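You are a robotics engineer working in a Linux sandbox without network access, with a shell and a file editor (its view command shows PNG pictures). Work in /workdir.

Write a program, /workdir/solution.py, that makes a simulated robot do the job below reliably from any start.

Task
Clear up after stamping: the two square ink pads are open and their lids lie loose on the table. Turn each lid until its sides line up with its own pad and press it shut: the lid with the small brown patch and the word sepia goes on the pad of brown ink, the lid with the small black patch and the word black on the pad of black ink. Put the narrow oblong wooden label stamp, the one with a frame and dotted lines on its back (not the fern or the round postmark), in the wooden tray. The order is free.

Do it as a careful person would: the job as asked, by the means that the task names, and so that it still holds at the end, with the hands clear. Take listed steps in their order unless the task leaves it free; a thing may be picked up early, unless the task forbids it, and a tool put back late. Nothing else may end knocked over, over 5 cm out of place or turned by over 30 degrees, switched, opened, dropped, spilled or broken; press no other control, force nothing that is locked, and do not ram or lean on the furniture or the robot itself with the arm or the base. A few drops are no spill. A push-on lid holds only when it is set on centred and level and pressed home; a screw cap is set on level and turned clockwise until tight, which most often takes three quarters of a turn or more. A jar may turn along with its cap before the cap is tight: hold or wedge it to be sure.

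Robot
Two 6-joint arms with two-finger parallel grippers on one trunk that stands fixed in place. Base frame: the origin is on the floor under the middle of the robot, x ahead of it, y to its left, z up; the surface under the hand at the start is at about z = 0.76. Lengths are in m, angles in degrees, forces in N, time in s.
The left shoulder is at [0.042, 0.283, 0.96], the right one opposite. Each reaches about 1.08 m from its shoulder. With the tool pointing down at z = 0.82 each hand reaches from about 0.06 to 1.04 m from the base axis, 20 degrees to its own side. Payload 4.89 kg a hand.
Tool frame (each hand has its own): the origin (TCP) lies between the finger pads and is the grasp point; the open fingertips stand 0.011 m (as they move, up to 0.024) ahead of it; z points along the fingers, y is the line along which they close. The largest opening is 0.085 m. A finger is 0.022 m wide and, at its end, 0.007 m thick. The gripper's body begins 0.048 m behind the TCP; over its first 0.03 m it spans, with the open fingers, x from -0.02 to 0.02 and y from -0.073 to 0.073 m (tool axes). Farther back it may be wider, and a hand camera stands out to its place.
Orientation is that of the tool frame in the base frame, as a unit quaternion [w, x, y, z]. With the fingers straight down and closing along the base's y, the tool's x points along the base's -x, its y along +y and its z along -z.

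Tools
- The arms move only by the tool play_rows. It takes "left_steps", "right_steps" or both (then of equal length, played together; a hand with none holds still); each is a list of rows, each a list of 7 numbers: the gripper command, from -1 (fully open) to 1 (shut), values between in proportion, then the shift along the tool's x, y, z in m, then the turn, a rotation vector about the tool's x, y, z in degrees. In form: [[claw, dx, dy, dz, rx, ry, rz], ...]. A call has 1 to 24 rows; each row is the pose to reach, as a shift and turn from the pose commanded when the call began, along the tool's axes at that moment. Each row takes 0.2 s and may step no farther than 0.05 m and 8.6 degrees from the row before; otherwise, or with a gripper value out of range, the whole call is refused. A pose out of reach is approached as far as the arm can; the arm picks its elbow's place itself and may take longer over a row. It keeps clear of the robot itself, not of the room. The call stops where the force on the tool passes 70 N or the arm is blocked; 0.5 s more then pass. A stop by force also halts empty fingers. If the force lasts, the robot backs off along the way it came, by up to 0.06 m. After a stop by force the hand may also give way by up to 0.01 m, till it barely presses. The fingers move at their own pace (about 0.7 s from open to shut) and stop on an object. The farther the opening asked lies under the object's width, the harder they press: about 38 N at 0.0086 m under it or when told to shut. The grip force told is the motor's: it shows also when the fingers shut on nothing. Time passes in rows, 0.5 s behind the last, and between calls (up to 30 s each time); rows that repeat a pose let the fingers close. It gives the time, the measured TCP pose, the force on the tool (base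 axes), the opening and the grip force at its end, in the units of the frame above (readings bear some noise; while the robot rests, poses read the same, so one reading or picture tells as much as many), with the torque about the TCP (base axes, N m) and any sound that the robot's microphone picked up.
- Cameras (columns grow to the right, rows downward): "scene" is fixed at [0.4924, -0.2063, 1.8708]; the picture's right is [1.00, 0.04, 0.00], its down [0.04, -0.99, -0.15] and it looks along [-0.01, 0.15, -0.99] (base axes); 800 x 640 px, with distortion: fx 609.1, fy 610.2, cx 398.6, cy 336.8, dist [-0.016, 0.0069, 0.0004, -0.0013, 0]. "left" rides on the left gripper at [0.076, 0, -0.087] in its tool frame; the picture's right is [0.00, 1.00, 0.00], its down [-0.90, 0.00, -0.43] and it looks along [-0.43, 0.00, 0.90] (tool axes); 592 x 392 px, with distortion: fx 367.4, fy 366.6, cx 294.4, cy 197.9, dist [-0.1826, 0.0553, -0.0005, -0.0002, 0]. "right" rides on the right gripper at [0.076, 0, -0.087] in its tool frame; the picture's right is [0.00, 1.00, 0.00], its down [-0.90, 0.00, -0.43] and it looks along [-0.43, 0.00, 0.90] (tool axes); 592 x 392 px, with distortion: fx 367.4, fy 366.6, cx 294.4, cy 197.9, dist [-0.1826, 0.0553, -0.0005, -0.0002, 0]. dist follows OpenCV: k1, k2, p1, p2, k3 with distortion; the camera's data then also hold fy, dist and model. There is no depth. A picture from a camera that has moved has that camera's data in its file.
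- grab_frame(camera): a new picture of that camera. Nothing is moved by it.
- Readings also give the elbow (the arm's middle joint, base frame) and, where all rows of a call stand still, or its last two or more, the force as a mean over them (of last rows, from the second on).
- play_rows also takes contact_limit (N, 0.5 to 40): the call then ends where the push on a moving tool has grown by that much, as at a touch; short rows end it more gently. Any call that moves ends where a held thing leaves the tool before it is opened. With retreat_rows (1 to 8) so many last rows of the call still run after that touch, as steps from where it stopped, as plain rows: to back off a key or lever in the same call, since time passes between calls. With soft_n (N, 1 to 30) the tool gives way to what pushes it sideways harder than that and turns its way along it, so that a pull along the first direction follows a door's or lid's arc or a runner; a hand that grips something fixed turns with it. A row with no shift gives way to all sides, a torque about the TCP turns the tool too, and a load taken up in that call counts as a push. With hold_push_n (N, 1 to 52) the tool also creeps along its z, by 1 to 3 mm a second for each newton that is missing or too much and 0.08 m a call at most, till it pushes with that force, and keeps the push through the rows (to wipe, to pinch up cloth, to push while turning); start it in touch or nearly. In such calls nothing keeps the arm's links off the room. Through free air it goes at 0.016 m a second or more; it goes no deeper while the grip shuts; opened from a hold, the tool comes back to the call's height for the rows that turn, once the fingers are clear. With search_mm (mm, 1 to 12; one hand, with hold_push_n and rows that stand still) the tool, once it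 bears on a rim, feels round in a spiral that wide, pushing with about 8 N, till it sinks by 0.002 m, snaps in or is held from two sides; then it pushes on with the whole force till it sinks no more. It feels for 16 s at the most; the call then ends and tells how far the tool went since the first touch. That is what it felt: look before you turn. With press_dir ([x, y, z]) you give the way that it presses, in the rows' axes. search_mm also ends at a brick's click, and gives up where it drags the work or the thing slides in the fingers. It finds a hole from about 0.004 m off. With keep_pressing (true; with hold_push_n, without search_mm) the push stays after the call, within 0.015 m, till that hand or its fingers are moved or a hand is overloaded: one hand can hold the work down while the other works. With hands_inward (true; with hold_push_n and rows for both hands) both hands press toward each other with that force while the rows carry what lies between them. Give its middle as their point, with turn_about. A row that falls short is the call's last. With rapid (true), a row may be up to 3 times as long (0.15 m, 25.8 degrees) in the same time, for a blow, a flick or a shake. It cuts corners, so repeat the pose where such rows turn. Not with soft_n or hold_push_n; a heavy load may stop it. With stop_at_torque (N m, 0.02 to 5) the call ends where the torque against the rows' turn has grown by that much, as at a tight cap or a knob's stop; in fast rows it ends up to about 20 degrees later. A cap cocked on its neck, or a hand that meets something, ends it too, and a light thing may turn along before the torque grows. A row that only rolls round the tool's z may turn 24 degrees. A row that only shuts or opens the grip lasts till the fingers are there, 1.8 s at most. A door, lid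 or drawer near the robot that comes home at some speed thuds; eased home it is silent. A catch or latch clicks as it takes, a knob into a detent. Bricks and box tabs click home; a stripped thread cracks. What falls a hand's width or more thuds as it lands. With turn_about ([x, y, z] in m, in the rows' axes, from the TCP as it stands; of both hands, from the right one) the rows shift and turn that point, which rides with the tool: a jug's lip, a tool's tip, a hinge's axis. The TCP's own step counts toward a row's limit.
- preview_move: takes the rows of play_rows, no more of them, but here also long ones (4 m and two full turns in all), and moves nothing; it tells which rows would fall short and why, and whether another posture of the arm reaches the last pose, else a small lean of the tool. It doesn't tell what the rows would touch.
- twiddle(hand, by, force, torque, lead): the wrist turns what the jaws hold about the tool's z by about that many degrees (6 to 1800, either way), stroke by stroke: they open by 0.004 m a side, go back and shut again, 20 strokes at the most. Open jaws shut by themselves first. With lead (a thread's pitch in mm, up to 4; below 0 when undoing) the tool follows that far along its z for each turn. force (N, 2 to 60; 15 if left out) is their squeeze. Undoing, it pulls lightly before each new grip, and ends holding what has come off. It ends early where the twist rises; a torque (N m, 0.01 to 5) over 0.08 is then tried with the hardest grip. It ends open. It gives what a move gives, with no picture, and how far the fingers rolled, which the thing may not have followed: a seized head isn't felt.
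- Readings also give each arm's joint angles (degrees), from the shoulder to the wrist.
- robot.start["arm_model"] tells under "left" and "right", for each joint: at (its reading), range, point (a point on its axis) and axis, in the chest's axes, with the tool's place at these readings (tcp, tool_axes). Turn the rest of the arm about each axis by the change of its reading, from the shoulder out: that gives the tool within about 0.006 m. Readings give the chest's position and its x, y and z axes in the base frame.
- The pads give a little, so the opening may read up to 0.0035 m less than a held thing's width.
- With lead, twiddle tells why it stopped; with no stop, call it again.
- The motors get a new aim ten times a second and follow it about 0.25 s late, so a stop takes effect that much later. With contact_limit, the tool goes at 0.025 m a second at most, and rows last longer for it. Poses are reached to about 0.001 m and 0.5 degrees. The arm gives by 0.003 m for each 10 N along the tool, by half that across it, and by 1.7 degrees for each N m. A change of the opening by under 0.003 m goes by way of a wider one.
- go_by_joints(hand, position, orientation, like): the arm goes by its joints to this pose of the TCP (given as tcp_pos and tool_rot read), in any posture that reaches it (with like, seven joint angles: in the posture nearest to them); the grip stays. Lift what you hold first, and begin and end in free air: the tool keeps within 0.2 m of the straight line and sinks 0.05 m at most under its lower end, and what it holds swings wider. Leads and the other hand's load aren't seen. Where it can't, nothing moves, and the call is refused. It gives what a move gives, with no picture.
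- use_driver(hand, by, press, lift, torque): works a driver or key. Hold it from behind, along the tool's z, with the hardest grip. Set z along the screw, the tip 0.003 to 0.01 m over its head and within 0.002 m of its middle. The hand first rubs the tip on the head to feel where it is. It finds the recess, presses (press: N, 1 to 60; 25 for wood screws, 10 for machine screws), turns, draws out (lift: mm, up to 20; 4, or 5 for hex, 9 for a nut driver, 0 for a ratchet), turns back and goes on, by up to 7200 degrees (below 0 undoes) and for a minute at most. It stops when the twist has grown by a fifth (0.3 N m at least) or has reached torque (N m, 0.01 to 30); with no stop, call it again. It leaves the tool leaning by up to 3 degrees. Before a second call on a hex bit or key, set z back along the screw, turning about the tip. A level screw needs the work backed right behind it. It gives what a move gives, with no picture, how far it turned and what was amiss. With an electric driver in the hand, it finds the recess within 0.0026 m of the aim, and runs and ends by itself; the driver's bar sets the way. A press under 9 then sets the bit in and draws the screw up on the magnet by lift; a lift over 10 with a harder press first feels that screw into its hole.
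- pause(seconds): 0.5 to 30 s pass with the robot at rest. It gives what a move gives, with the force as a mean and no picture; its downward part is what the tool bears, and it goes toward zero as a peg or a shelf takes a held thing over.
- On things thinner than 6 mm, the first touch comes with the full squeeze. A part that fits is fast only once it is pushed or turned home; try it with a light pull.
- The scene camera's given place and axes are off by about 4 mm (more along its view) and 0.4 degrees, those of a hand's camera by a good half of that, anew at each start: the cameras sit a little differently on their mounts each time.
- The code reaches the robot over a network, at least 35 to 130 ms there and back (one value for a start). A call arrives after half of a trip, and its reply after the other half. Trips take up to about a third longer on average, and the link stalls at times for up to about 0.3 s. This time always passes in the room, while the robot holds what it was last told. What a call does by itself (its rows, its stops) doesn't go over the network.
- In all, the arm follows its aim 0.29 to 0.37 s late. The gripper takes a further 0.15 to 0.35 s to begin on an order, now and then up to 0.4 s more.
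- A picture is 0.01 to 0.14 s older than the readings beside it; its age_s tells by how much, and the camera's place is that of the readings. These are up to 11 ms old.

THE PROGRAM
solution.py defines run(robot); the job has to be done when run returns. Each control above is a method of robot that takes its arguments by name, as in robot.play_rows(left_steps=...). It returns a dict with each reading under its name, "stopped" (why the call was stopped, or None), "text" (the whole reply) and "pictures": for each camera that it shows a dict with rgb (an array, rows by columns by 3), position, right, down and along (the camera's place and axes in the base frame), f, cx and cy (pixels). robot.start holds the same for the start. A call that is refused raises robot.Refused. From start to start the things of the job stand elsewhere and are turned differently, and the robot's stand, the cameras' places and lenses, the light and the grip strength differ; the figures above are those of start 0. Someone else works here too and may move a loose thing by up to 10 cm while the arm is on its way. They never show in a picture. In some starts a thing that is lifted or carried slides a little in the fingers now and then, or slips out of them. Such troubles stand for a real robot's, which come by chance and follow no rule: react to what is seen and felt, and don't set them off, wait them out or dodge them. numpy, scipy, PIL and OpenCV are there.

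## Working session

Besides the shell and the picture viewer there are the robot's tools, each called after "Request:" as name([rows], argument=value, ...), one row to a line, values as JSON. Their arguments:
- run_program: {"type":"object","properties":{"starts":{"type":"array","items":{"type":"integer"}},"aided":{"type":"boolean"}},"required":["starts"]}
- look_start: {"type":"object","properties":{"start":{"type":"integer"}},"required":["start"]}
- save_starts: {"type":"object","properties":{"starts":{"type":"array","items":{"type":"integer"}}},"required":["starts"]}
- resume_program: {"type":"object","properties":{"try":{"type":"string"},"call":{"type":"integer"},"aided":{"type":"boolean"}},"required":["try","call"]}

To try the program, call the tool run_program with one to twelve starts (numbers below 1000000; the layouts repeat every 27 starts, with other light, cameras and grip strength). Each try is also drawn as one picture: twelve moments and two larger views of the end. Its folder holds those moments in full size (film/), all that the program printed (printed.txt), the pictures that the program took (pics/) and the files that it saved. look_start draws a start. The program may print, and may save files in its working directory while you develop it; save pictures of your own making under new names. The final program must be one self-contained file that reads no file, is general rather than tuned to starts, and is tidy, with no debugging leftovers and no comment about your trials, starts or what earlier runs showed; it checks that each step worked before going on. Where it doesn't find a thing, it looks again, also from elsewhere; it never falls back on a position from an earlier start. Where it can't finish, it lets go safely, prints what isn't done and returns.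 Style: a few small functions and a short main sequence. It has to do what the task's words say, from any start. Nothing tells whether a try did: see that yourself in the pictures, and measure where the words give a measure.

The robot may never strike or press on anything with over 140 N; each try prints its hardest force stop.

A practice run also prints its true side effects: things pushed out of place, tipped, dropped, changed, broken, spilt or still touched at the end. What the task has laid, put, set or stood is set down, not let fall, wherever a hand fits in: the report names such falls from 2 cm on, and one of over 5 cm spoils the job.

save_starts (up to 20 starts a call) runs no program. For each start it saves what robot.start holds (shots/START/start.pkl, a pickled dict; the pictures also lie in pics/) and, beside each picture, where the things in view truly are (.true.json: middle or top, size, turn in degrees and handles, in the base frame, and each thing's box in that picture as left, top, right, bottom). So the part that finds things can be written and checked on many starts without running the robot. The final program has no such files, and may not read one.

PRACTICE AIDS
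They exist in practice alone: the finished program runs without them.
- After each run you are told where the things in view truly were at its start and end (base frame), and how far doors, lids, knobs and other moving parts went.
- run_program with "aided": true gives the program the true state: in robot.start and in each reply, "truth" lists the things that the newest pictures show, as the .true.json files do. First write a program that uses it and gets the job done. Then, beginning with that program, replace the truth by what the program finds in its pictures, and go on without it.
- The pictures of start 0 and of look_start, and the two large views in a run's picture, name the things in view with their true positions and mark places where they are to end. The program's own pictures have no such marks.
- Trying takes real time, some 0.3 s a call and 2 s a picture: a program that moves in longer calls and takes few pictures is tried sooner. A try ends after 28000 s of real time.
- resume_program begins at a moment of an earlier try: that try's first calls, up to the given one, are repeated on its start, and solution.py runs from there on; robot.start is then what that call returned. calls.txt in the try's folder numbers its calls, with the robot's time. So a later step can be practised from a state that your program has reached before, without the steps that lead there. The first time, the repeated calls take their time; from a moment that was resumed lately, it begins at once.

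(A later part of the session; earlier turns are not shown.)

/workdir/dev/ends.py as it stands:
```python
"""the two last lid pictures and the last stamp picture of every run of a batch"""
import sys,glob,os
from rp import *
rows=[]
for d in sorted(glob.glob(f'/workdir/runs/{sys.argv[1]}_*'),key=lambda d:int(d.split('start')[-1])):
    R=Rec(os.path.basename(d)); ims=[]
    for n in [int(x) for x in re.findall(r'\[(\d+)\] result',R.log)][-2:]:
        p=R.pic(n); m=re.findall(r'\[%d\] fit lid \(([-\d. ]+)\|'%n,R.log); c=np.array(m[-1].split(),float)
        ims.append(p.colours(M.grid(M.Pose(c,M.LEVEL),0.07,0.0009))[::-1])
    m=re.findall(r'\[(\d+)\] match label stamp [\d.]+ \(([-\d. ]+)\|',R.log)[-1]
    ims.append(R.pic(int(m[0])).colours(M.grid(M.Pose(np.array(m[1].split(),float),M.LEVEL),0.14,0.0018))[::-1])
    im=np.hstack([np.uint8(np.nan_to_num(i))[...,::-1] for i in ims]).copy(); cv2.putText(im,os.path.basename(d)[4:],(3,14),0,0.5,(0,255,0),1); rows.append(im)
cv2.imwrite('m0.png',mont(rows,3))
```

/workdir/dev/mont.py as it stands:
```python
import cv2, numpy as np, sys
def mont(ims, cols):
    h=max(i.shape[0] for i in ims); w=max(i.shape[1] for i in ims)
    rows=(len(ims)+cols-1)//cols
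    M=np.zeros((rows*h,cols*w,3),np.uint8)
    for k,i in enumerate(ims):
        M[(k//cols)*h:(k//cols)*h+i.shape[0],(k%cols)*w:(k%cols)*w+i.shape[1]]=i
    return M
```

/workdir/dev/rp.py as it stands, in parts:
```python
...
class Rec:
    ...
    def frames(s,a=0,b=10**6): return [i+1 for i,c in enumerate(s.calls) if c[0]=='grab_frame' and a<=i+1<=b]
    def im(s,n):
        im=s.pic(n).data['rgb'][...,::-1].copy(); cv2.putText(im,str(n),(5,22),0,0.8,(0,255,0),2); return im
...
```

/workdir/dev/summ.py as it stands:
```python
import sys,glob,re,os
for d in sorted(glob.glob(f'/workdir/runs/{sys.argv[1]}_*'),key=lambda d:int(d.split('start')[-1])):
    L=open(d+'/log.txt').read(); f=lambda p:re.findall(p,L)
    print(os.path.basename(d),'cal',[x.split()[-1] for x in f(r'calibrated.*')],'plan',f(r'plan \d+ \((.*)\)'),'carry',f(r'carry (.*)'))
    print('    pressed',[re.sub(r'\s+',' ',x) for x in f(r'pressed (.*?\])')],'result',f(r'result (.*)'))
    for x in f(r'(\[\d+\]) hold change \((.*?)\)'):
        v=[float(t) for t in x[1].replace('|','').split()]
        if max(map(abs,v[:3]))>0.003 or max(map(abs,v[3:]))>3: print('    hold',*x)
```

Request:
run_program(starts=[54,55,59,60,64,66,69,74,75,76,77,83])

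```text
start 54: the program ran to its end; ended at 310 s after 171 calls; force stops 0; side effects: none; picture: runs/015_start54/film.png
truly, at the start (base frame, m): label rubber stamp middle [0.332, -0.13, 0.772], turned 1.0 degrees; paper tray top [0.355, -0.319, 0.764], turned -142.0 degrees; ink pad middle [0.919, 0.118, 0.769], turned -92.0 degrees; ink pad middle [0.875, 0.013, 0.769], turned 98.0 degrees; music paper slip middle [0.585, -0.19, 0.763]; felt pen middle [0.602, -0.106, 0.77], turned 87.0 degrees; mechanical pencil middle [0.648, -0.095, 0.768], turned -5.0 degrees; wooden tray middle [0.355, -0.319, 0.771], turned -142.0 degrees; pen cap middle [0.666, -0.11, 0.768], turned 87.0 degrees; heat tool middle [0.656, -0.38, 0.782], turned 180.0 degrees; bone folder middle [0.614, -0.035, 0.765], turned -155.0 degrees; ink pad lid middle [0.56, 0.1, 0.768], turned -55.0 degrees; dotted paper strip middle [0.669, 0.241, 0.763]; ink pad lid middle [0.4, 0.07, 0.766], turned -125.0 degrees; clear ballpoint pen middle [0.773, -0.098, 0.766], turned 15.0 degrees; rose patterned paper middle [0.791, -0.132, 0.763]
truly, at the end (base frame, m): label rubber stamp middle [0.322, -0.278, 0.776], turned 128.0 degrees; paper tray top [0.355, -0.32, 0.764], turned -142.0 degrees; ink pad middle [0.917, 0.118, 0.769], turned -92.0 degrees; ink pad middle [0.875, 0.011, 0.769], turned 98.0 degrees; heat tool power key middle [0.648, -0.38, 0.805], slid to -0.0 (shut 0.0, open 0.002); wooden tray middle [0.355, -0.32, 0.771], turned -142.0 degrees; mug middle [0.6, -0.56, 0.807], turned 110.0 degrees; floral pocket blank middle [0.6, 0.585, 0.762]; heat tool middle [0.656, -0.38, 0.782], turned 180.0 degrees; lever tag punch middle [0.595, 0.73, 0.788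], turned -90.0 degrees; music paper slip middle [0.585, -0.19, 0.763]
truly, parts that move: heat tool power key slides from 0 (shut) to 2 (open) mm: -0 at the start, -0 to -0 on the way, -0 at the end

start 55: the program ran to its end; ended at 387 s after 218 calls; force stops 0; side effects: none; picture: runs/015_start55/film.png
truly, at the start (base frame, m): label rubber stamp middle [0.387, -0.074, 0.772], turned -138.0 degrees; paper tray top [0.347, -0.371, 0.764], turned -25.0 degrees; ink pad middle [0.881, 0.093, 0.769], turned -83.0 degrees; ink pad middle [0.898, -0.011, 0.769], turned -85.0 degrees; dotted paper strip middle [0.669, 0.241, 0.763]; heat tool power key middle [0.648, -0.38, 0.805], slid to -0.0 (shut 0.0, open 0.002); catalogue page middle [0.74, 0.249, 0.763]; ink pad lid middle [0.56, 0.1, 0.768], turned -55.0 degrees; heat tool middle [0.656, -0.38, 0.782], turned 180.0 degrees; music paper slip middle [0.585, -0.19, 0.763]; wooden tray middle [0.347, -0.371, 0.771], turned -25.0 degrees; scoring stylus middle [0.676, 0.031, 0.767], turned -167.0 degrees; glue stopper pin middle [0.787, 0.083, 0.771], turned -102.0 degrees; felt pen middle [0.602, -0.106, 0.77], turned 87.0 degrees; mug middle [0.6, -0.56, 0.807], turned 110.0 degrees; bone folder middle [0.614, -0.035, 0.765], turned -155.0 degrees
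truly, at the end (base frame, m): label rubber stamp middle [0.35, -0.364, 0.776], turned -114.0 degrees; paper tray top [0.347, -0.371, 0.764], turned -25.0 degrees; ink pad middle [0.881, 0.093, 0.769], turned -84.0 degrees; ink pad middle [0.898, -0.012, 0.769], turned -85.0 degrees; wooden tray middle [0.347, -0.371, 0.771], turned -25.0 degrees; heat tool power key middle [0.648, -0.38, 0.805], slid to -0.0 (shut 0.0, open 0.002); mug middle [0.6, -0.56, 0.807], turned 110.0 degrees; floral pocket blank middle [0.6, 0.585, 0.762]; heat tool middle [0.656, -0.38, 0.782], turned 180.0 degrees; music paper slip middle [0.585, -0.19, 0.763]
truly, parts that move: heat tool power key slides from 0 (shut) to 2 (open) mm: -0 at the start, -0 to -0 on the way, -0 at the end
[46] TROUBLE the label stamp did not come to rest

start 59: the program ran to its end; ended at 326 s after 179 calls; force stops 0; side effects: none; picture: runs/015_start59/film.png
truly, at the start (base frame, m): label rubber stamp middle [0.422, -0.098, 0.774], turned -42.0 degrees; paper tray top [0.307, -0.37, 0.764], turned -26.0 degrees; ink pad middle [0.869, 0.118, 0.769], turned -92.0 degrees; ink pad middle [0.861, -0.013, 0.769], turned -104.0 degrees; heat tool power key middle [0.598, -0.38, 0.805], slid to -0.0 (shut 0.0, open 0.002); heat tool middle [0.606, -0.38, 0.782], turned 180.0 degrees; music paper slip middle [0.535, -0.19, 0.763]; ink pad lid middle [0.51, 0.1, 0.768], turned -55.0 degrees; dotted paper strip middle [0.619, 0.241, 0.763]; pen cap middle [0.616, -0.11, 0.768], turned 87.0 degrees; felt pen middle [0.552, -0.106, 0.77], turned 87.0 degrees; mug middle [0.55, -0.56, 0.807], turned 110.0 degrees; mechanical pencil middle [0.598, -0.095, 0.768], turned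 -5.0 degrees; catalogue page middle [0.691, 0.249, 0.763]; rose patterned paper middle [0.741, -0.132, 0.763]; scoring stylus middle [0.626, 0.031, 0.767], turned -167.0 degrees
truly, at the end (base frame, m): label rubber stamp middle [0.329, -0.327, 0.776], turned -117.0 degrees; paper tray top [0.307, -0.37, 0.764], turned -26.0 degrees; ink pad middle [0.868, 0.117, 0.769], turned -91.0 degrees; ink pad middle [0.86, -0.013, 0.769], turned -104.0 degrees; punch lever middle [0.519, 0.73, 0.834], turned to -0.0 degrees (shut 0.0, open 17.0); heat tool power key middle [0.598, -0.38, 0.805], slid to -0.0 (shut 0.0, open 0.002); mug middle [0.55, -0.56, 0.807], turned 110.0 degrees; heat tool middle [0.606, -0.38, 0.782], turned 180.0 degrees; floral pocket blank middle [0.55, 0.585, 0.762]; wooden tray middle [0.307, -0.37, 0.771], turned -26.0 degrees; lever tag punch middle [0.545, 0.73, 0.788], turned -90.0 degrees; music paper slip middle [0.535, -0.19, 0.763]; kraft tag middle [0.69, 0.575, 0.763]
truly, parts that move: heat tool power key slides from 0 (shut) to 2 (open) mm: -0 at the start, -0 to -0 on the way, -0 at the end; punch lever turns from 0 (shut) to 17 (open) degrees: -0 at the start, -0 to -0 on the way, -0 at the end

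start 60: the program ran to its end; ended at 334 s after 177 calls; force stops 0; side effects: none; picture: runs/015_start60/film.png
truly, at the start (base frame, m): label rubber stamp middle [0.295, 0.053, 0.772], turned -56.0 degrees; paper tray top [0.374, -0.161, 0.765], turned 149.0 degrees; ink pad middle [0.919, 0.118, 0.769], turned -92.0 degrees; ink pad middle [0.932, -0.005, 0.769], turned -169.0 degrees; dotted paper strip middle [0.669, 0.241, 0.763]; catalogue page middle [0.741, 0.249, 0.763]; music paper slip middle [0.585, -0.19, 0.763]; kraft tag middle [0.74, 0.575, 0.763]; pen cap middle [0.666, -0.11, 0.768], turned 87.0 degrees; floral pocket blank middle [0.6, 0.585, 0.762]; felt pen middle [0.602, -0.106, 0.77], turned 87.0 degrees; heat tool power key middle [0.648, -0.38, 0.805], slid to -0.0 (shut 0.0, open 0.002); mechanical pencil middle [0.648, -0.095, 0.768], turned -5.0 degrees; binder clip jaw middle [0.898, 0.428, 0.772], turned to -0.0 degrees (shut 0.0, open 30.0); binder clip middle [0.903, 0.431, 0.768], turned -152.0 degrees; heat tool middle [0.656, -0.38, 0.782], turned 180.0 degrees
truly, at the end (base frame, m): label rubber stamp middle [0.377, -0.161, 0.778], turned -120.0 degrees; paper tray top [0.374, -0.161, 0.765], turned 150.0 degrees; ink pad middle [0.919, 0.118, 0.769], turned -92.0 degrees; ink pad middle [0.931, -0.006, 0.769], turned -169.0 degrees; punch lever middle [0.569, 0.73, 0.834], turned to -0.0 degrees (shut 0.0, open 17.0); heat tool power key middle [0.648, -0.38, 0.805], slid to -0.0 (shut 0.0, open 0.002); mug middle [0.6, -0.56, 0.807], turned 110.0 degrees; floral pocket blank middle [0.6, 0.585, 0.762]; heat tool middle [0.656, -0.38, 0.782], turned 180.0 degrees; lever tag punch middle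 [0.595, 0.73, 0.788], turned -90.0 degrees; wooden tray middle [0.374, -0.161, 0.772], turned 150.0 degrees; music paper slip middle [0.585, -0.19, 0.763]
truly, parts that move: heat tool power key slides from 0 (shut) to 2 (open) mm: -0 at the start, -0 to -0 on the way, -0 at the end; binder clip jaw turns from 0 (shut) to 30 (open) degrees: -0 at the start, -0 to -0 on the way, -0 at the end; punch lever turns from 0 (shut) to 17 (open) degrees: -0 at the start, -0 to -0 on the way, -0 at the end

start 64: the program ran to its end; ended at 313 s after 176 calls; force stops 0; side effects: none; picture: runs/015_start64/film.png
truly, at the start (base frame, m): label rubber stamp middle [0.221, 0.057, 0.772], turned -116.0 degrees; paper tray top [0.29, -0.326, 0.764], turned -174.0 degrees; ink pad middle [0.869, 0.218, 0.769], turned -92.0 degrees; ink pad middle [0.883, 0.098, 0.769], turned 73.0 degrees; dotted paper strip middle [0.619, 0.341, 0.763]; catalogue page middle [0.691, 0.349, 0.763]; heat tool power key middle [0.598, -0.28, 0.805], slid to -0.0 (shut 0.0, open 0.002); ink pad lid middle [0.51, 0.2, 0.768], turned -55.0 degrees; heat tool middle [0.606, -0.28, 0.782], turned 180.0 degrees; music paper slip middle [0.535, -0.09, 0.763]; felt pen middle [0.552, -0.006, 0.77], turned 87.0 degrees; pen cap middle [0.616, -0.01, 0.768], turned 87.0 degrees; mechanical pencil middle [0.599, 0.005, 0.768], turned -5.0 degrees; scoring stylus middle [0.626, 0.131, 0.767], turned -167.0 degrees; glue stopper pin middle [0.737, 0.183, 0.771], turned -102.0 degrees; kraft trade card middle [0.854, 0.317, 0.763]
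truly, at the end (base frame, m): label rubber stamp middle [0.286, -0.276, 0.776], turned -175.0 degrees; paper tray top [0.29, -0.326, 0.764], turned -174.0 degrees; ink pad middle [0.87, 0.218, 0.769], turned -92.0 degrees; ink pad middle [0.883, 0.099, 0.769], turned 73.0 degrees; mug middle [0.55, -0.46, 0.807], turned 110.0 degrees; heat tool power key middle [0.598, -0.28, 0.805], slid to -0.0 (shut 0.0, open 0.002); floral pocket blank middle [0.55, 0.685, 0.762]; punch lever middle [0.519, 0.83, 0.834], turned to -0.0 degrees (shut 0.0, open 17.0); wooden tray middle [0.29, -0.326, 0.771], turned -174.0 degrees; heat tool middle [0.606, -0.28, 0.782], turned 180.0 degrees; lever tag punch middle [0.545, 0.83, 0.788], turned -90.0 degrees; kraft tag middle [0.69, 0.675, 0.763]
truly, parts that move: heat tool power key slides from 0 (shut) to 2 (open) mm: -0 at the start, -0 to -0 on the way, -0 at the end; punch lever turns from 0 (shut) to 17 (open) degrees: -0 at the start, -0 to -0 on the way, -0 at the end

start 66: the program ran to its end; ended at 313 s after 176 calls; force stops 0; side effects: none; picture: runs/015_start66/film.png
truly, at the start (base frame, m): label rubber stamp middle [0.253, -0.263, 0.772], turned 129.0 degrees; paper tray top [0.416, -0.439, 0.764], turned -9.0 degrees; ink pad middle [0.884, 0.116, 0.769], turned -66.0 degrees; ink pad middle [0.898, -0.012, 0.769], turned -85.0 degrees; heat tool power key middle [0.648, -0.38, 0.805], slid to -0.0 (shut 0.0, open 0.002); music paper slip middle [0.585, -0.19, 0.763]; heat tool middle [0.656, -0.38, 0.782], turned 180.0 degrees; dotted paper strip middle [0.669, 0.241, 0.763]; ink pad lid middle [0.56, 0.1, 0.768], turned -55.0 degrees; felt pen middle [0.602, -0.106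, 0.77], turned 87.0 degrees; catalogue page middle [0.741, 0.249, 0.763]; wooden tray middle [0.416, -0.439, 0.771], turned -9.0 degrees; pen cap middle [0.666, -0.11, 0.768], turned 87.0 degrees; mechanical pencil middle [0.648, -0.095, 0.768], turned -5.0 degrees; scoring stylus middle [0.676, 0.031, 0.767], turned -167.0 degrees; mug middle [0.6, -0.56, 0.807], turned 110.0 degrees
truly, at the end (base frame, m): label rubber stamp middle [0.414, -0.44, 0.776], turned 171.0 degrees; paper tray top [0.416, -0.439, 0.764], turned -9.0 degrees; ink pad middle [0.885, 0.115, 0.769], turned -66.0 degrees; ink pad middle [0.899, -0.012, 0.769], turned -85.0 degrees; wooden tray middle [0.416, -0.439, 0.771], turned -9.0 degrees; punch lever middle [0.569, 0.73, 0.834], turned to -0.0 degrees (shut 0.0, open 17.0); heat tool power key middle [0.648, -0.38, 0.805], slid to -0.0 (shut 0.0, open 0.002); mug middle [0.6, -0.56, 0.807], turned 110.0 degrees; floral pocket blank middle [0.6, 0.585, 0.762]; heat tool middle [0.656, -0.38, 0.782], turned 180.0 degrees; lever tag punch middle [0.595, 0.73, 0.788], turned -90.0 degrees; music paper slip middle [0.585, -0.19, 0.763]
truly, parts that move: heat tool power key slides from 0 (shut) to 2 (open) mm: -0 at the start, -0 to -0 on the way, -0 at the end; punch lever turns from 0 (shut) to 17 (open) degrees: -0 at the start, -0 to -0 on the way, -0 at the end

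start 69: the program ran to its end; ended at 405 s after 218 calls; force stops 0; side effects: none; picture: runs/015_start69/film.png
truly, at the start (base frame, m): label rubber stamp middle [0.272, -0.048, 0.772], turned 147.0 degrees; paper tray top [0.367, -0.279, 0.764], turned -118.0 degrees; ink pad middle [0.919, 0.168, 0.769], turned -92.0 degrees; ink pad middle [0.906, 0.066, 0.769], turned -82.0 degrees; heat tool power key middle [0.648, -0.33, 0.805], slid to -0.0 (shut 0.0, open 0.002); music paper slip middle [0.585, -0.14, 0.763]; heat tool middle [0.656, -0.33, 0.782], turned 180.0 degrees; felt pen middle [0.602, -0.056, 0.77], turned 87.0 degrees; wooden tray middle [0.367, -0.279, 0.771], turned -118.0 degrees; pen cap middle [0.666, -0.06, 0.768], turned 87.0 degrees; mechanical pencil middle [0.649, -0.045, 0.768], turned -5.0 degrees; dotted paper strip middle [0.669, 0.291, 0.763]; catalogue page middle [0.741, 0.299, 0.763]; bone folder middle [0.614, 0.015, 0.765], turned -155.0 degrees; mug middle [0.6, -0.51, 0.807], turned 110.0 degrees; clear ballpoint pen middle [0.773, -0.048, 0.766], turned 15.0 degrees
truly, at the end (base frame, m): label rubber stamp middle [0.373, -0.277, 0.776], turned 153.0 degrees; paper tray top [0.367, -0.279, 0.764], turned -118.0 degrees; ink pad middle [0.921, 0.167, 0.769], turned -92.0 degrees; ink pad middle [0.905, 0.067, 0.769], turned -82.0 degrees; mug middle [0.6, -0.51, 0.807], turned 110.0 degrees; heat tool power key middle [0.648, -0.33, 0.805], slid to -0.0 (shut 0.0, open 0.002); wooden tray middle [0.367, -0.279, 0.771], turned -118.0 degrees; floral pocket blank middle [0.6, 0.635, 0.762]; heat tool middle [0.656, -0.33, 0.782], turned 180.0 degrees
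truly, parts that move: heat tool power key slides from 0 (shut) to 2 (open) mm: -0 at the start, -0 to -0 on the way, -0 at the end
[114] TROUBLE the lid sits badly in the fingers

start 74: the program ran to its end; ended at 310 s after 174 calls; force stops 0; side effects: none; picture: runs/015_start74/film.png
truly, at the start (base frame, m): label rubber stamp middle [0.204, -0.026, 0.772], turned -127.0 degrees; paper tray top [0.284, -0.308, 0.764], turned 162.0 degrees; ink pad middle [0.852, 0.152, 0.769], turned 10.0 degrees; ink pad middle [0.864, 0.048, 0.769], turned -96.0 degrees; heat tool power key middle [0.598, -0.33, 0.805], slid to -0.0 (shut 0.0, open 0.002); heat tool middle [0.606, -0.33, 0.782], turned 180.0 degrees; music paper slip middle [0.535, -0.14, 0.763]; pen cap middle [0.616, -0.06, 0.768], turned 87.0 degrees; dotted paper strip middle [0.619, 0.291, 0.763]; rose patterned paper middle [0.741, -0.082, 0.763]; ink pad lid middle [0.51, 0.15, 0.768], turned -55.0 degrees; mechanical pencil middle [0.599, -0.045, 0.768], turned -5.0 degrees; clear ballpoint pen middle [0.723, -0.048, 0.766], turned 15.0 degrees; felt pen middle [0.552, -0.056, 0.77], turned 87.0 degrees; glue bottle middle [0.75, 0.007, 0.845], turned -90.0 degrees; catalogue page middle [0.691, 0.299, 0.763]
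truly, at the end (base frame, m): label rubber stamp middle [0.299, -0.258, 0.776], turned -108.0 degrees; paper tray top [0.284, -0.308, 0.764], turned 162.0 degrees; ink pad middle [0.851, 0.15, 0.769], turned 10.0 degrees; ink pad middle [0.865, 0.047, 0.769], turned -95.0 degrees; mug middle [0.55, -0.51, 0.807], turned 110.0 degrees; heat tool power key middle [0.598, -0.33, 0.805], slid to -0.0 (shut 0.0, open 0.002); punch lever middle [0.519, 0.78, 0.834], turned to -0.0 degrees (shut 0.0, open 17.0); floral pocket blank middle [0.55, 0.635, 0.762]; heat tool middle [0.606, -0.33, 0.782], turned 180.0 degrees; wooden tray middle [0.284, -0.308, 0.771], turned 162.0 degrees; lever tag punch middle [0.545, 0.78, 0.788], turned -90.0 degrees; kraft tag middle [0.69, 0.625, 0.763]; music paper slip middle [0.535, -0.14, 0.763]
truly, parts that move: heat tool power key slides from 0 (shut) to 2 (open) mm: -0 at the start, -0 to -0 on the way, -0 at the end; punch lever turns from 0 (shut) to 17 (open) degrees: -0 at the start, -0 to -0 on the way, -0 at the end

start 75: the program ran to its end; ended at 332 s after 174 calls; force stops 0; side effects: none; picture: runs/015_start75/film.png
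truly, at the start (base frame, m): label rubber stamp middle [0.404, -0.211, 0.772], turned -158.0 degrees; paper tray top [0.335, -0.347, 0.764], turned -80.0 degrees; ink pad middle [0.901, 0.166, 0.769], turned 132.0 degrees; ink pad middle [0.881, 0.042, 0.769], turned -81.0 degrees; heat tool power key middle [0.648, -0.33, 0.805], slid to -0.0 (shut 0.0, open 0.002); music paper slip middle [0.585, -0.14, 0.763]; heat tool middle [0.656, -0.33, 0.782], turned 180.0 degrees; ink pad lid middle [0.56, 0.15, 0.768], turned -55.0 degrees; wooden tray middle [0.335, -0.347, 0.771], turned -80.0 degrees; dotted paper strip middle [0.669, 0.291, 0.763]; scoring stylus middle [0.676, 0.081, 0.767], turned -167.0 degrees; felt pen middle [0.602, -0.056, 0.77], turned 87.0 degrees; catalogue page middle [0.74, 0.299, 0.763]; mug middle [0.6, -0.51, 0.807], turned 110.0 degrees; bone folder middle [0.614, 0.015, 0.765], turned -155.0 degrees; mechanical pencil middle [0.649, -0.044, 0.768], turned -5.0 degrees
truly, at the end (base frame, m): label rubber stamp middle [0.337, -0.345, 0.776], turned 99.0 degrees; paper tray top [0.335, -0.347, 0.764], turned -80.0 degrees; ink pad middle [0.901, 0.166, 0.769], turned 132.0 degrees; ink pad middle [0.882, 0.043, 0.769], turned -81.0 degrees; mug middle [0.6, -0.51, 0.807], turned 110.0 degrees; wooden tray middle [0.335, -0.347, 0.771], turned -80.0 degrees; heat tool power key middle [0.648, -0.33, 0.805], slid to -0.0 (shut 0.0, open 0.002); punch lever middle [0.569, 0.78, 0.834], turned to -0.0 degrees (shut 0.0, open 17.0); floral pocket blank middle [0.6, 0.635, 0.762]; heat tool middle [0.656, -0.33, 0.782], turned 180.0 degrees; lever tag punch middle [0.595, 0.78, 0.788], turned -90.0 degrees
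truly, parts that move: heat tool power key slides from 0 (shut) to 2 (open) mm: -0 at the start, -0 to -0 on the way, -0 at the end; punch lever turns from 0 (shut) to 17 (open) degrees: -0 at the start, -0 to -0 on the way, -0 at the end

start 76: the program ran to its end; ended at 709 s after 403 calls; force stops 0; side effects: none; picture: runs/015_start76/film.png
truly, at the start (base frame, m): label rubber stamp middle [0.4, -0.078, 0.772], turned -82.0 degrees; paper tray top [0.343, -0.449, 0.764], turned -92.0 degrees; ink pad middle [0.84, 0.166, 0.769], turned -121.0 degrees; ink pad middle [0.834, 0.034, 0.769], turned -179.0 degrees; heat tool power key middle [0.598, -0.33, 0.805], slid to -0.0 (shut 0.0, open 0.002); heat tool middle [0.606, -0.33, 0.782], turned 180.0 degrees; music paper slip middle [0.535, -0.14, 0.763]; ink pad lid middle [0.51, 0.15, 0.768], turned -55.0 degrees; dotted paper strip middle [0.619, 0.291, 0.763]; mug middle [0.55, -0.51, 0.807], turned 110.0 degrees; catalogue page middle [0.691, 0.299, 0.763]; scoring stylus middle [0.626, 0.081, 0.767], turned -167.0 degrees; pen cap middle [0.616, -0.06, 0.768], turned 87.0 degrees; felt pen middle [0.552, -0.056, 0.77], turned 87.0 degrees; mechanical pencil middle [0.599, -0.045, 0.768], turned -5.0 degrees; glue stopper pin middle [0.737, 0.133, 0.771], turned -102.0 degrees
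truly, at the end (base frame, m): label rubber stamp middle [0.346, -0.455, 0.776], turned 177.0 degrees; paper tray top [0.343, -0.449, 0.764], turned -92.0 degrees; ink pad middle [0.839, 0.165, 0.769], turned -121.0 degrees; ink pad middle [0.815, 0.034, 0.769], turned -175.0 degrees; mug middle [0.55, -0.51, 0.807], turned 110.0 degrees; heat tool power key middle [0.598, -0.33, 0.805], slid to -0.0 (shut 0.0, open 0.002); wooden tray middle [0.343, -0.449, 0.771], turned -92.0 degrees; floral pocket blank middle [0.55, 0.635, 0.762]; heat tool middle [0.606, -0.33, 0.782], turned 180.0 degrees; lever tag punch middle [0.545, 0.78, 0.788], turned -90.0 degrees; kraft tag middle [0.69, 0.625, 0.763]; music paper slip middle [0.535, -0.14, 0.763]
truly, parts that move: heat tool power key slides from 0 (shut) to 2 (open) mm: -0 at the start, -0 to -0 on the way, -0 at the end
[41] TROUBLE the label stamp has been moved
[156] TROUBLE the lid did not meet its pad
[241] TROUBLE it slipped out of the fingers
[251] TROUBLE there is no room for the hand at the lid or where it goes
[261] TROUBLE there is no room for the hand at the lid or where it goes
[271] TROUBLE there is no room for the hand at the lid or where it goes
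[304] TROUBLE the pad has been moved
[336] TROUBLE the pad has been moved
[368] TROUBLE the pad has been moved
[401] TROUBLE the pad has been moved
Not done: shutting the pad of brown ink (the pad has been moved).

start 77: the program ran to its end; ended at 647 s after 361 calls; force stops 0; side effects: none; picture: runs/015_start77/film.png
truly, at the start (base frame, m): label rubber stamp middle [0.355, 0.001, 0.772], turned 2.0 degrees; paper tray top [0.362, -0.343, 0.764], turned 18.0 degrees; ink pad middle [0.919, 0.168, 0.769], turned -92.0 degrees; ink pad middle [0.893, 0.046, 0.769], turned 121.0 degrees; heat tool power key middle [0.648, -0.33, 0.805], slid to -0.0 (shut 0.0, open 0.002); heat tool middle [0.656, -0.33, 0.782], turned 180.0 degrees; dotted paper strip middle [0.669, 0.291, 0.763]; music paper slip middle [0.585, -0.14, 0.763]; ink pad lid middle [0.56, 0.15, 0.768], turned -55.0 degrees; felt pen middle [0.602, -0.056, 0.77], turned 87.0 degrees; catalogue page middle [0.741, 0.299, 0.763]; pen cap middle [0.666, -0.06, 0.768], turned 87.0 degrees; mechanical pencil middle [0.649, -0.045, 0.768], turned -5.0 degrees; ink pad lid middle [0.4, 0.12, 0.766], turned -125.0 degrees; scoring stylus middle [0.676, 0.081, 0.767], turned -167.0 degrees; wooden tray middle [0.362, -0.343, 0.771], turned 18.0 degrees
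truly, at the end (base frame, m): label rubber stamp middle [0.366, -0.341, 0.776], turned 18.0 degrees; paper tray top [0.362, -0.343, 0.764], turned 18.0 degrees; ink pad middle [0.918, 0.167, 0.769], turned -92.0 degrees; ink pad middle [0.895, 0.047, 0.769], turned 121.0 degrees; mug middle [0.6, -0.51, 0.807], turned 110.0 degrees; wooden tray middle [0.362, -0.343, 0.771], turned 18.0 degrees; heat tool power key middle [0.648, -0.33, 0.805], slid to -0.0 (shut 0.0, open 0.002); floral pocket blank middle [0.6, 0.635, 0.762]; heat tool middle [0.656, -0.33, 0.782], turned 180.0 degrees
truly, parts that move: heat tool power key slides from 0 (shut) to 2 (open) mm: -0 at the start, -0 to -0 on the way, -0 at the end; binder clip jaw turns from 0 (shut) to 30 (open) degrees: -0 at the start, -0 to -0 on the way, -0 at the end
[33] TROUBLE the label stamp has been moved
[72] TROUBLE it slipped out of the fingers
[230] TROUBLE it slipped out of the fingers
[264] TROUBLE it slipped out of the fingers
[315] TROUBLE the lid did not snap shut

start 83: the program ran to its end; ended at 534 s after 293 calls; force stops 0; side effects: none; picture: runs/015_start83/film.png
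truly, at the start (base frame, m): label rubber stamp middle [0.352, -0.026, 0.772], turned -71.0 degrees; paper tray top [0.333, -0.478, 0.764], turned 17.0 degrees; ink pad middle [0.851, 0.14, 0.769], turned -8.0 degrees; ink pad middle [0.823, 0.032, 0.769], turned -177.0 degrees; dotted paper strip middle [0.619, 0.291, 0.763]; catalogue page middle [0.691, 0.299, 0.763]; heat tool power key middle [0.598, -0.33, 0.805], slid to -0.0 (shut 0.0, open 0.002); music paper slip middle [0.535, -0.14, 0.763]; heat tool middle [0.606, -0.33, 0.782], turned 180.0 degrees; glue stopper pin middle [0.737, 0.133, 0.771], turned -102.0 degrees; ink pad lid middle [0.51, 0.15, 0.768], turned -55.0 degrees; felt pen middle [0.552, -0.056, 0.77], turned 87.0 degrees; kraft trade card middle [0.854, 0.267, 0.763]; scoring stylus middle [0.626, 0.081, 0.767], turned -167.0 degrees; pen cap middle [0.616, -0.06, 0.768], turned 87.0 degrees; mechanical pencil middle [0.599, -0.045, 0.768], turned -5.0 degrees
truly, at the end (base frame, m): label rubber stamp middle [0.336, -0.479, 0.776], turned -162.0 degrees; paper tray top [0.333, -0.478, 0.764], turned 17.0 degrees; ink pad middle [0.852, 0.139, 0.769], turned -8.0 degrees; ink pad middle [0.824, 0.031, 0.769], turned -178.0 degrees; mug middle [0.55, -0.51, 0.807], turned 110.0 degrees; heat tool power key middle [0.598, -0.33, 0.805], slid to -0.0 (shut 0.0, open 0.002); punch lever middle [0.519, 0.78, 0.834], turned to -0.0 degrees (shut 0.0, open 17.0); wooden tray middle [0.333, -0.478, 0.771], turned 17.0 degrees; floral pocket blank middle [0.55, 0.635, 0.762]; heat tool middle [0.606, -0.33, 0.782], turned 180.0 degrees; lever tag punch middle [0.545, 0.78, 0.788], turned -90.0 degrees; kraft tag middle [0.69, 0.625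, 0.763]; music paper slip middle [0.535, -0.14, 0.763]
truly, parts that move: heat tool power key slides from 0 (shut) to 2 (open) mm: -0 at the start, -0 to -0 on the way, -0 at the end; punch lever turns from 0 (shut) to 17 (open) degrees: -0 at the start, -0 to -0 on the way, -0 at the end
[44] TROUBLE it slipped out of the fingers
[199] TROUBLE it slipped out of the fingers
[240] TROUBLE it slipped out of the fingers
```

```bash
cd /workdir/dev; python summ.py 015; python ends.py 015
```

```text
015_start54 cal ['0.127'] plan ['-5 0 0.008 0.024', '10 0 0.055 0.016', '-10 -0.200 0.127 0.025'] carry ['0.855 2', '0.855 2', '0.855 3']
    pressed ['True [-0.0005 0.0003 0.0004]', 'True [ 0.0002 -0.0013 0.0002]'] result ['(-0.0019 0.0007 0.0038 | -0.2 0.0 0.0)', '(-0.0005 -0.0012 0.0035 | 90.0 0.0 0.0)']
015_start55 cal ['0.116'] plan ['-5 0 0.072 0.028', '-5 0 0.071 0.023', '-5 0 0.060 0.031', '-20 -0.200 0.095 0.025'] carry ['0.855 2', '0.855 2', '0.855 2', '0.855 2', '0.855 3']
    pressed ['True [-0.0001 0. 0.001 ]', 'True [ 0.0011 -0.0001 0.0004]'] result ['(-0.0006 -0.0003 0.0060 | 90.2 0.0 0.0)', '(0.0008 -0.0001 0.0062 | 90.0 0.0 0.0)']
    hold [144] 0.0009 -0.0000 -0.0059 | -0.0 -3.0 -0.1
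015_start59 cal ['0.101'] plan ['-5 0 0.034 0.036', '0 0 0.058 0.016', '10 -0.200 0.108 0.021'] carry ['0.855 2', '0.855 2', '0.855 3']
    pressed ['True [-0.0002 -0.0004 0.0008]', 'False [ 0.0013 -0.0003 0.0034]', 'True [ 0.0022 -0.0008 0.0007]'] result ['(-0.0002 0.0005 0.0039 | -90.0 0.0 0.0)', '(0.0005 0.0019 0.0043 | -89.5 0.0 0.0)']
015_start60 cal ['0.098'] plan ['-5 0 0.043 0.027', '10 0 0.054 0.016', '-30 0 0.039 0.026'] carry ['0.855 2', '0.855 2', '0.855 3']
    pressed ['True [ 0.0005 -0.0001 0.0014]', 'True [-0.001 -0.0005 0.0016]'] result ['(-0.0000 -0.0001 0.0080 | 0.2 0.0 0.0)', '(-0.0005 -0.0006 0.0079 | 90.0 0.0 0.0)']
    hold [104] 0.0001 -0.0001 -0.0046 | -0.1 2.8 0.5
015_start64 cal ['0.117'] plan ['-10 0 0.011 0.027', '0 0 0.061 0.016', '10 -0.200 0.113 0.022'] carry ['0.855 2', '0.855 2', '0.855 3']
    pressed ['True [0.0011 0.0008 0.0011]', 'True [0. 0.0012 0.0008]'] result ['(0.0011 0.0007 0.0049 | 0.4 0.0 0.0)', '(0.0010 0.0008 0.0054 | -90.5 0.0 0.0)']
015_start66 cal ['0.147'] plan ['-10 0 0.041 0.027', '-5 0 0.058 0.032', '-20 -0.200 0.133 0.025'] carry ['0.855 2', '0.855 2', '0.855 3']
    pressed ['True [ 0.0005 -0.0003 0.0014]', 'True [ 0.0017 -0.0005 0.001 ]'] result ['(0.0002 -0.0008 0.0050 | 90.4 0.0 0.0)', '(0.0016 -0.0008 0.0051 | 90.5 0.0 0.0)']
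015_start69 cal ['0.150'] plan ['-5 0 0.060 0.027', '10 0 0.048 0.017', '10 0 0.053 0.012', '-15 0 0.012 0.027'] carry ['0.855 2', '0.855 2', '0.866 2', '0.855 2', '0.855 3']
    pressed ['True [ 0.0026 -0.0008 0.0002]', 'True [-0.0007 0.0014 0.0005]'] result ['(-0.0003 -0.0016 0.0039 | -90.0 0.0 0.0)', '(-0.0008 0.0010 0.0043 | 0.1 0.0 0.0)']
    hold [149] 0.0016 -0.0003 -0.0044 | 0.0 2.0 0.1
015_start74 cal ['0.162'] plan ['-5 0 0.094 0.029', '-5 0 0.058 0.023', '-10 0 0.011 0.025'] carry ['0.855 2', '0.855 2', '0.855 3']
    pressed ['True [-0.0002 -0.0016 0.0011]', 'True [ 0.0011 -0.0001 0.001 ]'] result ['(-0.0007 -0.0020 0.0070 | 90.0 0.0 0.0)', '(-0.0004 -0.0004 0.0073 | -90.0 0.0 0.0)']
015_start75 cal ['0.119'] plan ['-5 0 0.024 0.031', '-5 0 0.058 0.024', '-25 -0.200 0.011 0.022'] carry ['0.855 2', '0.855 2', '0.855 3']
    pressed ['True [-0.0002 0.001 0.0011]', 'True [0.0013 0.0008 0.001 ]'] result ['(0.0007 -0.0000 0.0076 | 89.9 0.0 0.0)', '(0.0015 0.0009 0.0075 | 179.7 0.0 0.0)']
015_start76 cal ['0.091'] plan ['-5 0 0.017 0.023', '-5 0 0.062 0.029', '-5 0 0.057 0.027', '-5 0 0.035 0.027', '-15 -0.200 0.098 0.014', '-10 -0.200 0.000 0.014', '-10 -0.200 0.001 0.014', '-20 -0.200 0.000 0.023', '-15 -0.200 0.002 0.019'] carry ['0.855 2', '0.855 2', '0.855 2', '0.855 2', '0.855 3', '0.855 2', '0.956 2', '0.855 2', '0.889 2', '0.855 2', '0.889 2', '0.855 2', '0.868 2']
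    pressed ['False [-0.0002 -0.0009 0.0065]', 'True [-0.0005 0. 0.0015]'] result ['(-0.0017 0.0000 0.0064 | -0.5 0.0 0.0)']
    hold [237] 0.0001 0.0004 -0.0031 | -0.0 -6.1 0.1
    hold [327] -0.0005 0.0003 -0.0063 | 0.1 -8.3 0.0
    hold [359] -0.0009 0.0003 -0.0020 | 0.0 -4.1 0.1
015_start77 cal ['0.123'] plan ['-5 0 0.058 0.033', '-5 0 0.011 0.025', '-5 0 0.011 0.026', '10 0 0.053 0.016', '-10 0 0.137 0.008', '-10 0 0.025 0.002', '-10 0 0.024 0.005', '-10 0 0.024 0.007'] carry ['0.855 2', '0.855 2', '0.855 2', '0.855 3', '0.855 3', '0.855 3', '0.855 3', '0.855 3']
    pressed ['True [-0.0006 -0.0004 0.0008]', 'False [ 0. -0.0022 0.0018]', 'False [ 0.0006 -0.0014 -0.0012]', 'True [ 0.0004 -0.0004 -0.0001]'] result ['(-0.0010 0.0001 0.0062 | -0.5 0.0 0.0)', '(-0.0001 -0.0004 0.0061 | 90.0 0.0 0.0)']
    hold [175] -0.0007 -0.0004 -0.0039 | 0.0 0.8 0.0
    hold [349] -0.0008 -0.0004 -0.0033 | -0.0 -1.9 -0.2
015_start83 cal ['0.113'] plan ['-5 0 0.012 0.028', '-5 0 0.011 0.031', '-5 0 0.058 0.028', '-15 -0.200 0.011 0.013', '-15 -0.200 0.106 0.014', '-20 -0.200 0.013 0.012'] carry ['0.855 2', '0.855 2', '0.855 2', '0.855 3', '0.855 3', '0.855 3']
    pressed ['True [ 0.0008 -0.0005 0.0008]', 'True [ 0.0012 -0.0006 0.0003]'] result ['(-0.0006 -0.0009 0.0049 | 0.0 0.0 0.0)', '(0.0017 -0.0005 0.0049 | -0.2 0.0 0.0)']
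    hold [143] -0.0010 0.0002 -0.0033 | -0.0 -0.8 0.1
```

View /workdir/dev/m0.png

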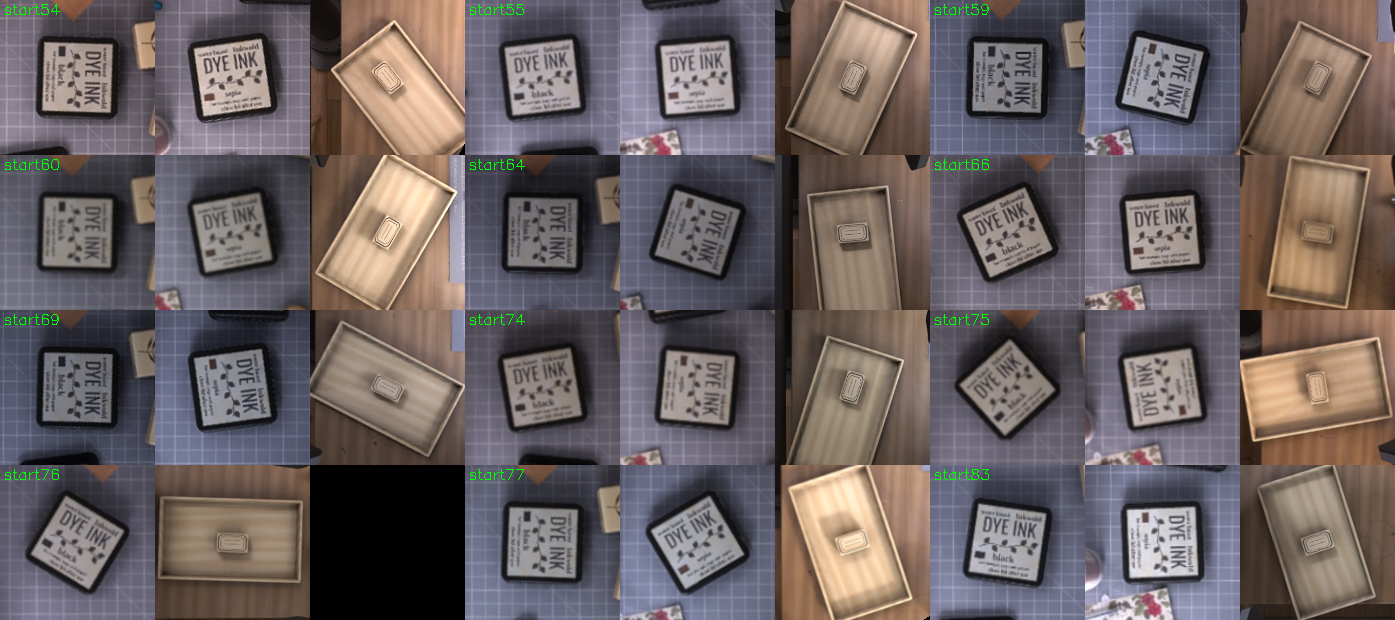

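```bash
cd /workdir/dev; grep -v -E "match|ink " ../runs/015_start76/log.txt | awk -F'[][]' '$2>=140 && $2<=305' | cut -c1-170 | uniq
```

```text
[141] gripped 0.073 [-0.0003  0.0013 -0.0004]
[141] carry 0.855 2
[147] fit lid (0.8629 0.2046 0.8211 | 59.4 0.5 -0.9) 96 1.000 0.019
[147] hold change (0.0009 0.0004 0.0010 | -0.2 0.4 -0.4)
[147] fit pad (0.8394 0.1654 0.7745 | 59.4 0.0 0.0) 64 1.000 0.043
[148] miss 0.002 (0.8400 0.1656 0.8041 | -120.3 -4.6 179.6) (0.8390 0.1667 0.8036 | -120.3 -4.3 179.5) (0.721 -7.465 67.036)
[150] fit lid (0.8392 0.1655 0.7993 | 59.5 -0.2 0.1) 96 1.000 0.016
[150] hold change (-0.0002 0.0000 -0.0001 | 0.1 0.1 -0.0)
[152] reply stopped in row 10 (left hand): the force on the tool changed by as muc None
[152] pressed False [-0.0002 -0.0009  0.0065]
[152] abandon the lid did not meet its pad
[152] carry 0.855 2
[153] reply stopped in row 3 (left hand): the held thing left the tool; the comman None
[156] TROUBLE the lid did not meet its pad
[158] fit lid (0.8336 0.0261 0.7503 | 90.9 0.0 0.0) 96 0.990 0.058
[158] fit lid (0.8134 0.1761 0.7703 | 69.6 0.0 0.0) 96 0.750 0.227
[158] fit lid (0.8133 0.1747 0.7812 | 69.1 -2.4 -11.0) 96 1.000 0.065
[166] plan 42 (-5 0 0.035 0.027)
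[170] fit lid (0.8134 0.1748 0.7814 | 69.1 -2.2 -10.7) 96 1.000 0.032
[173] gripped 0.074 [-0.0011  0.0018  0.0002]
[173] carry 0.855 2
[179] fit lid (0.8610 0.2019 0.8189 | 59.0 0.4 -0.2) 96 1.000 0.020
[179] hold change (-0.0012 0.0002 -0.0001 | -0.3 0.5 -0.2)
[179] fit pad (0.8393 0.1645 0.7745 | 59.1 0.0 0.0) 60 1.000 0.038
[181] fit lid (0.8405 0.1638 0.7990 | 59.0 0.4 -0.2) 96 1.000 0.016
[181] hold change (-0.0000 -0.0000 -0.0000 | -0.0 -0.0 -0.0)
[183] reply stopped in row 13 (left hand): the force on the tool changed by as muc snap
[183] pressed True [-0.0005  0.      0.0015]
[189] fit lid (0.8384 0.1640 0.7809 | 58.9 0.0 0.0) 96 1.000 0.052
[189] result (-0.0017 0.0000 0.0064 | -0.5 0.0 0.0)
[192] fit lid (0.8386 0.1641 0.7808 | 59.0 0.0 0.0) 96 1.000 0.032
[192] fit lid (0.8332 0.0257 0.7499 | 90.8 0.0 0.0) 96 1.000 0.067
[194] fit lid (0.3498 0.1196 0.7722 | -125.1 0.0 0.0) 96 1.000 0.059
[197] fit pad (0.8334 0.0335 0.7745 | 0.8 0.0 0.0) 96 1.000 0.078
[221] plan 16 (-15 -0.200 0.098 0.014)
[222] miss inf (0.3128 0.0669 0.9900 | 54.9 -15.0 180.0) (0.5202 0.0583 1.0335 | 150.9 -16.6 179.6) (0.432 -44.837 -79.877)
[226] fit lid (0.3499 0.1197 0.7713 | -124.9 -0.3 -0.2) 96 1.000 0.027
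[229] gripped 0.074 [0.0006 0.0008 0.0007]
[229] carry 0.855 3
[232] miss inf (0.8330 0.1398 0.8550 | -89.2 -15.0 180.0) (0.7215 0.1315 0.8541 | -138.0 -15.1 -179.8) (0.702 -6.134 97.162)
[237] fit lid (0.8313 0.0713 0.8153 | 91.0 -6.1 -0.0) 96 1.000 0.018
[237] hold change (0.0001 0.0004 -0.0031 | -0.0 -6.1 0.1)
[237] fit pad (0.8334 0.0335 0.7745 | 90.8 0.0 0.0) 46 1.000 0.019
[238] reply stopped in row 3 (left hand): the held thing left the tool; the comman None
[238] abandon it slipped out of the fingers
[241] TROUBLE it slipped out of the fingers
[243] fit lid (0.8387 0.1639 0.7814 | 58.9 0.0 0.0) 96 1.000 0.048
[243] fit lid (0.8003 0.0354 0.7794 | 99.3 0.0 0.0) 96 0.938 0.199
[251] TROUBLE there is no room for the hand at the lid or where it goes
[253] fit lid (0.8382 0.1642 0.7809 | 58.9 0.0 0.0) 96 1.000 0.052
[253] fit lid (0.8000 0.0356 0.7808 | 99.3 0.0 0.0) 96 1.000 0.162
[261] TROUBLE there is no room for the hand at the lid or where it goes
[263] fit lid (0.8381 0.1642 0.7812 | 58.9 0.0 0.0) 96 0.958 0.048
[263] fit lid (0.8000 0.0356 0.7811 | 99.3 0.0 0.0) 96 1.000 0.165
[271] TROUBLE there is no room for the hand at the lid or where it goes
[273] fit lid (0.8383 0.1642 0.7811 | 58.9 0.0 0.0) 96 0.969 0.047
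[273] fit lid (0.8003 0.0357 0.7811 | 99.3 0.0 0.0) 96 1.000 0.169
[281] plan 7 (-10 -0.200 0.000 0.014)
[285] fit lid (0.8002 0.0355 0.7826 | 99.2 0.6 -7.6) 96 1.000 0.027
[288] gripped 0.074 [-0.0011  0.0003 -0.001 ]
[288] carry 0.855 2
[294] fit lid (0.8342 0.0657 0.8206 | 90.8 -0.3 0.9) 96 1.000 0.022
[294] hold change (-0.0009 0.0001 0.0015 | 0.2 -0.2 0.9)
[294] fit pad (0.8324 0.0367 0.7745 | 93.9 0.0 0.0) 40 0.650 0.208
[294] abandon the pad has been moved
[294] carry 0.956 2
[299] reply stopped in row 9 (left hand): the force on the tool changed by as much None
[299] set down [0.0008 0.0004 0.014 ]
[300] reply stopped in row 3 (left hand): the force on the tool changed by as much None
[304] TROUBLE the pad has been moved
```

```bash
cd /workdir/dev; python - <<'E'
from rp import *
R=Rec('015_start76')
fr=R.frames(140,160)+R.frames(228,252)+R.frames(290,304); print(fr)
sel=[f for f in fr if f in (149,151,153,154,155,229,231,233,235,237,238,239,240,245,247)] 
E
```

```text
[147, 150, 158, 160, 237, 243, 245, 247, 249, 251, 294]
```

```bash
cd /workdir/dev; python - <<'E'
from rp import *
R=Rec('015_start76')
cv2.imwrite('m1.png',mont([R.im(n) for n in (150,158,237,243,285,294)],3))
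for n in range(150,157):
    nm,k,r=R.calls[n-1]
    if nm!='grab_frame': print(n,r['left_tcp_pos'],r['left_finger_gap'],r['left_grasp_force'],r['left_ft_force'],r['left_ft_torque'],r['stopped'],r.get('heard'))
for n in (238,239,240,241,298,299,300,301):
    nm,k,r=R.calls[n-1]
    if nm!='grab_frame': print(n,r['left_tcp_pos'],r['left_finger_gap'],r['left_grasp_force'],r['left_ft_force'],r['left_ft_torque'],r['stopped'],r.get('heard'))
E
```

```text
151 [0.8399, 0.1648, 0.7987] 0.0735 33.7 [-0.1, -0.5, 0.4] [-0.03, -0.02, -0.02] None None
152 [0.8399, 0.1648, 0.7907] 0.0735 33.9 [-1.3, 0.5, 2.9] [0.09, 0.04, -0.02] stopped in row 10 (left hand): the force on the tool changed by as much as was asked; the commanded pose now lies on the row's line, as far along as the tool got None
153 [0.8398, 0.1647, 0.8305] 0.0 3.7 [-0.3, -0.4, 0.1] [-0.01, 0.04, 0.02] stopped in row 3 (left hand): the held thing left the tool; the commanded pose is now the measured one None
154 [0.8393, 0.1643, 0.8695] 0.0 26.3 [-0.8, -1.2, -0.1] [0.02, -0.01, 0.0] None None
155 [0.8464, 0.172, 0.992] 0.0 26.3 [-0.8, -0.2, -0.1] [0.0, -0.01, -0.02] None None
156 [0.8463, 0.1719, 0.992] 0.0855 0.1 [0.2, -0.5, 0.1] [0.0, -0.02, 0.03] None None
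238 [0.8349, 0.0523, 0.8121] 0.0 25.6 [1.0, -1.2, 4.9] [-0.25, -0.09, 0.03] stopped in row 3 (left hand): the held thing left the tool; the commanded pose is now the measured one None
239 [0.8354, 0.0524, 0.8484] 0.0 26.6 [0.2, 0.3, -0.3] [0.02, 0.04, 0.0] None None
240 [0.8311, 0.1074, 0.9916] 0.0 26.5 [0.5, 0.0, -0.3] [-0.01, 0.01, -0.02] None None
241 [0.8311, 0.1073, 0.9913] 0.0848 0.1 [-0.4, 0.0, -0.7] [0.0, 0.03, 0.04] None None
298 [0.7956, 0.0556, 0.8267] 0.0739 33.7 [0.3, -0.5, 0.6] [0.01, 0.02, 0.0] None None
299 [0.7974, 0.054, 0.8016] 0.0739 34.0 [0.4, 0.4, 1.6] [0.02, 0.03, -0.02] stopped in row 9 (left hand): the force on the tool changed by as much as was asked; the commanded pose now lies on the row's line, as far along as the tool got None
300 [0.798, 0.054, 0.7996] 0.0739 33.5 [0.1, 0.6, 0.4] [-0.02, 0.02, 0.02] stopped in row 3 (left hand): the force on the tool changed by as much as was asked; the commanded pose now lies on the row's line, as far along as the tool got None
301 [0.798, 0.054, 0.7997] 0.0853 0.1 [-0.2, 0.0, 0.3] [-0.01, -0.01, 0.02] None None
```

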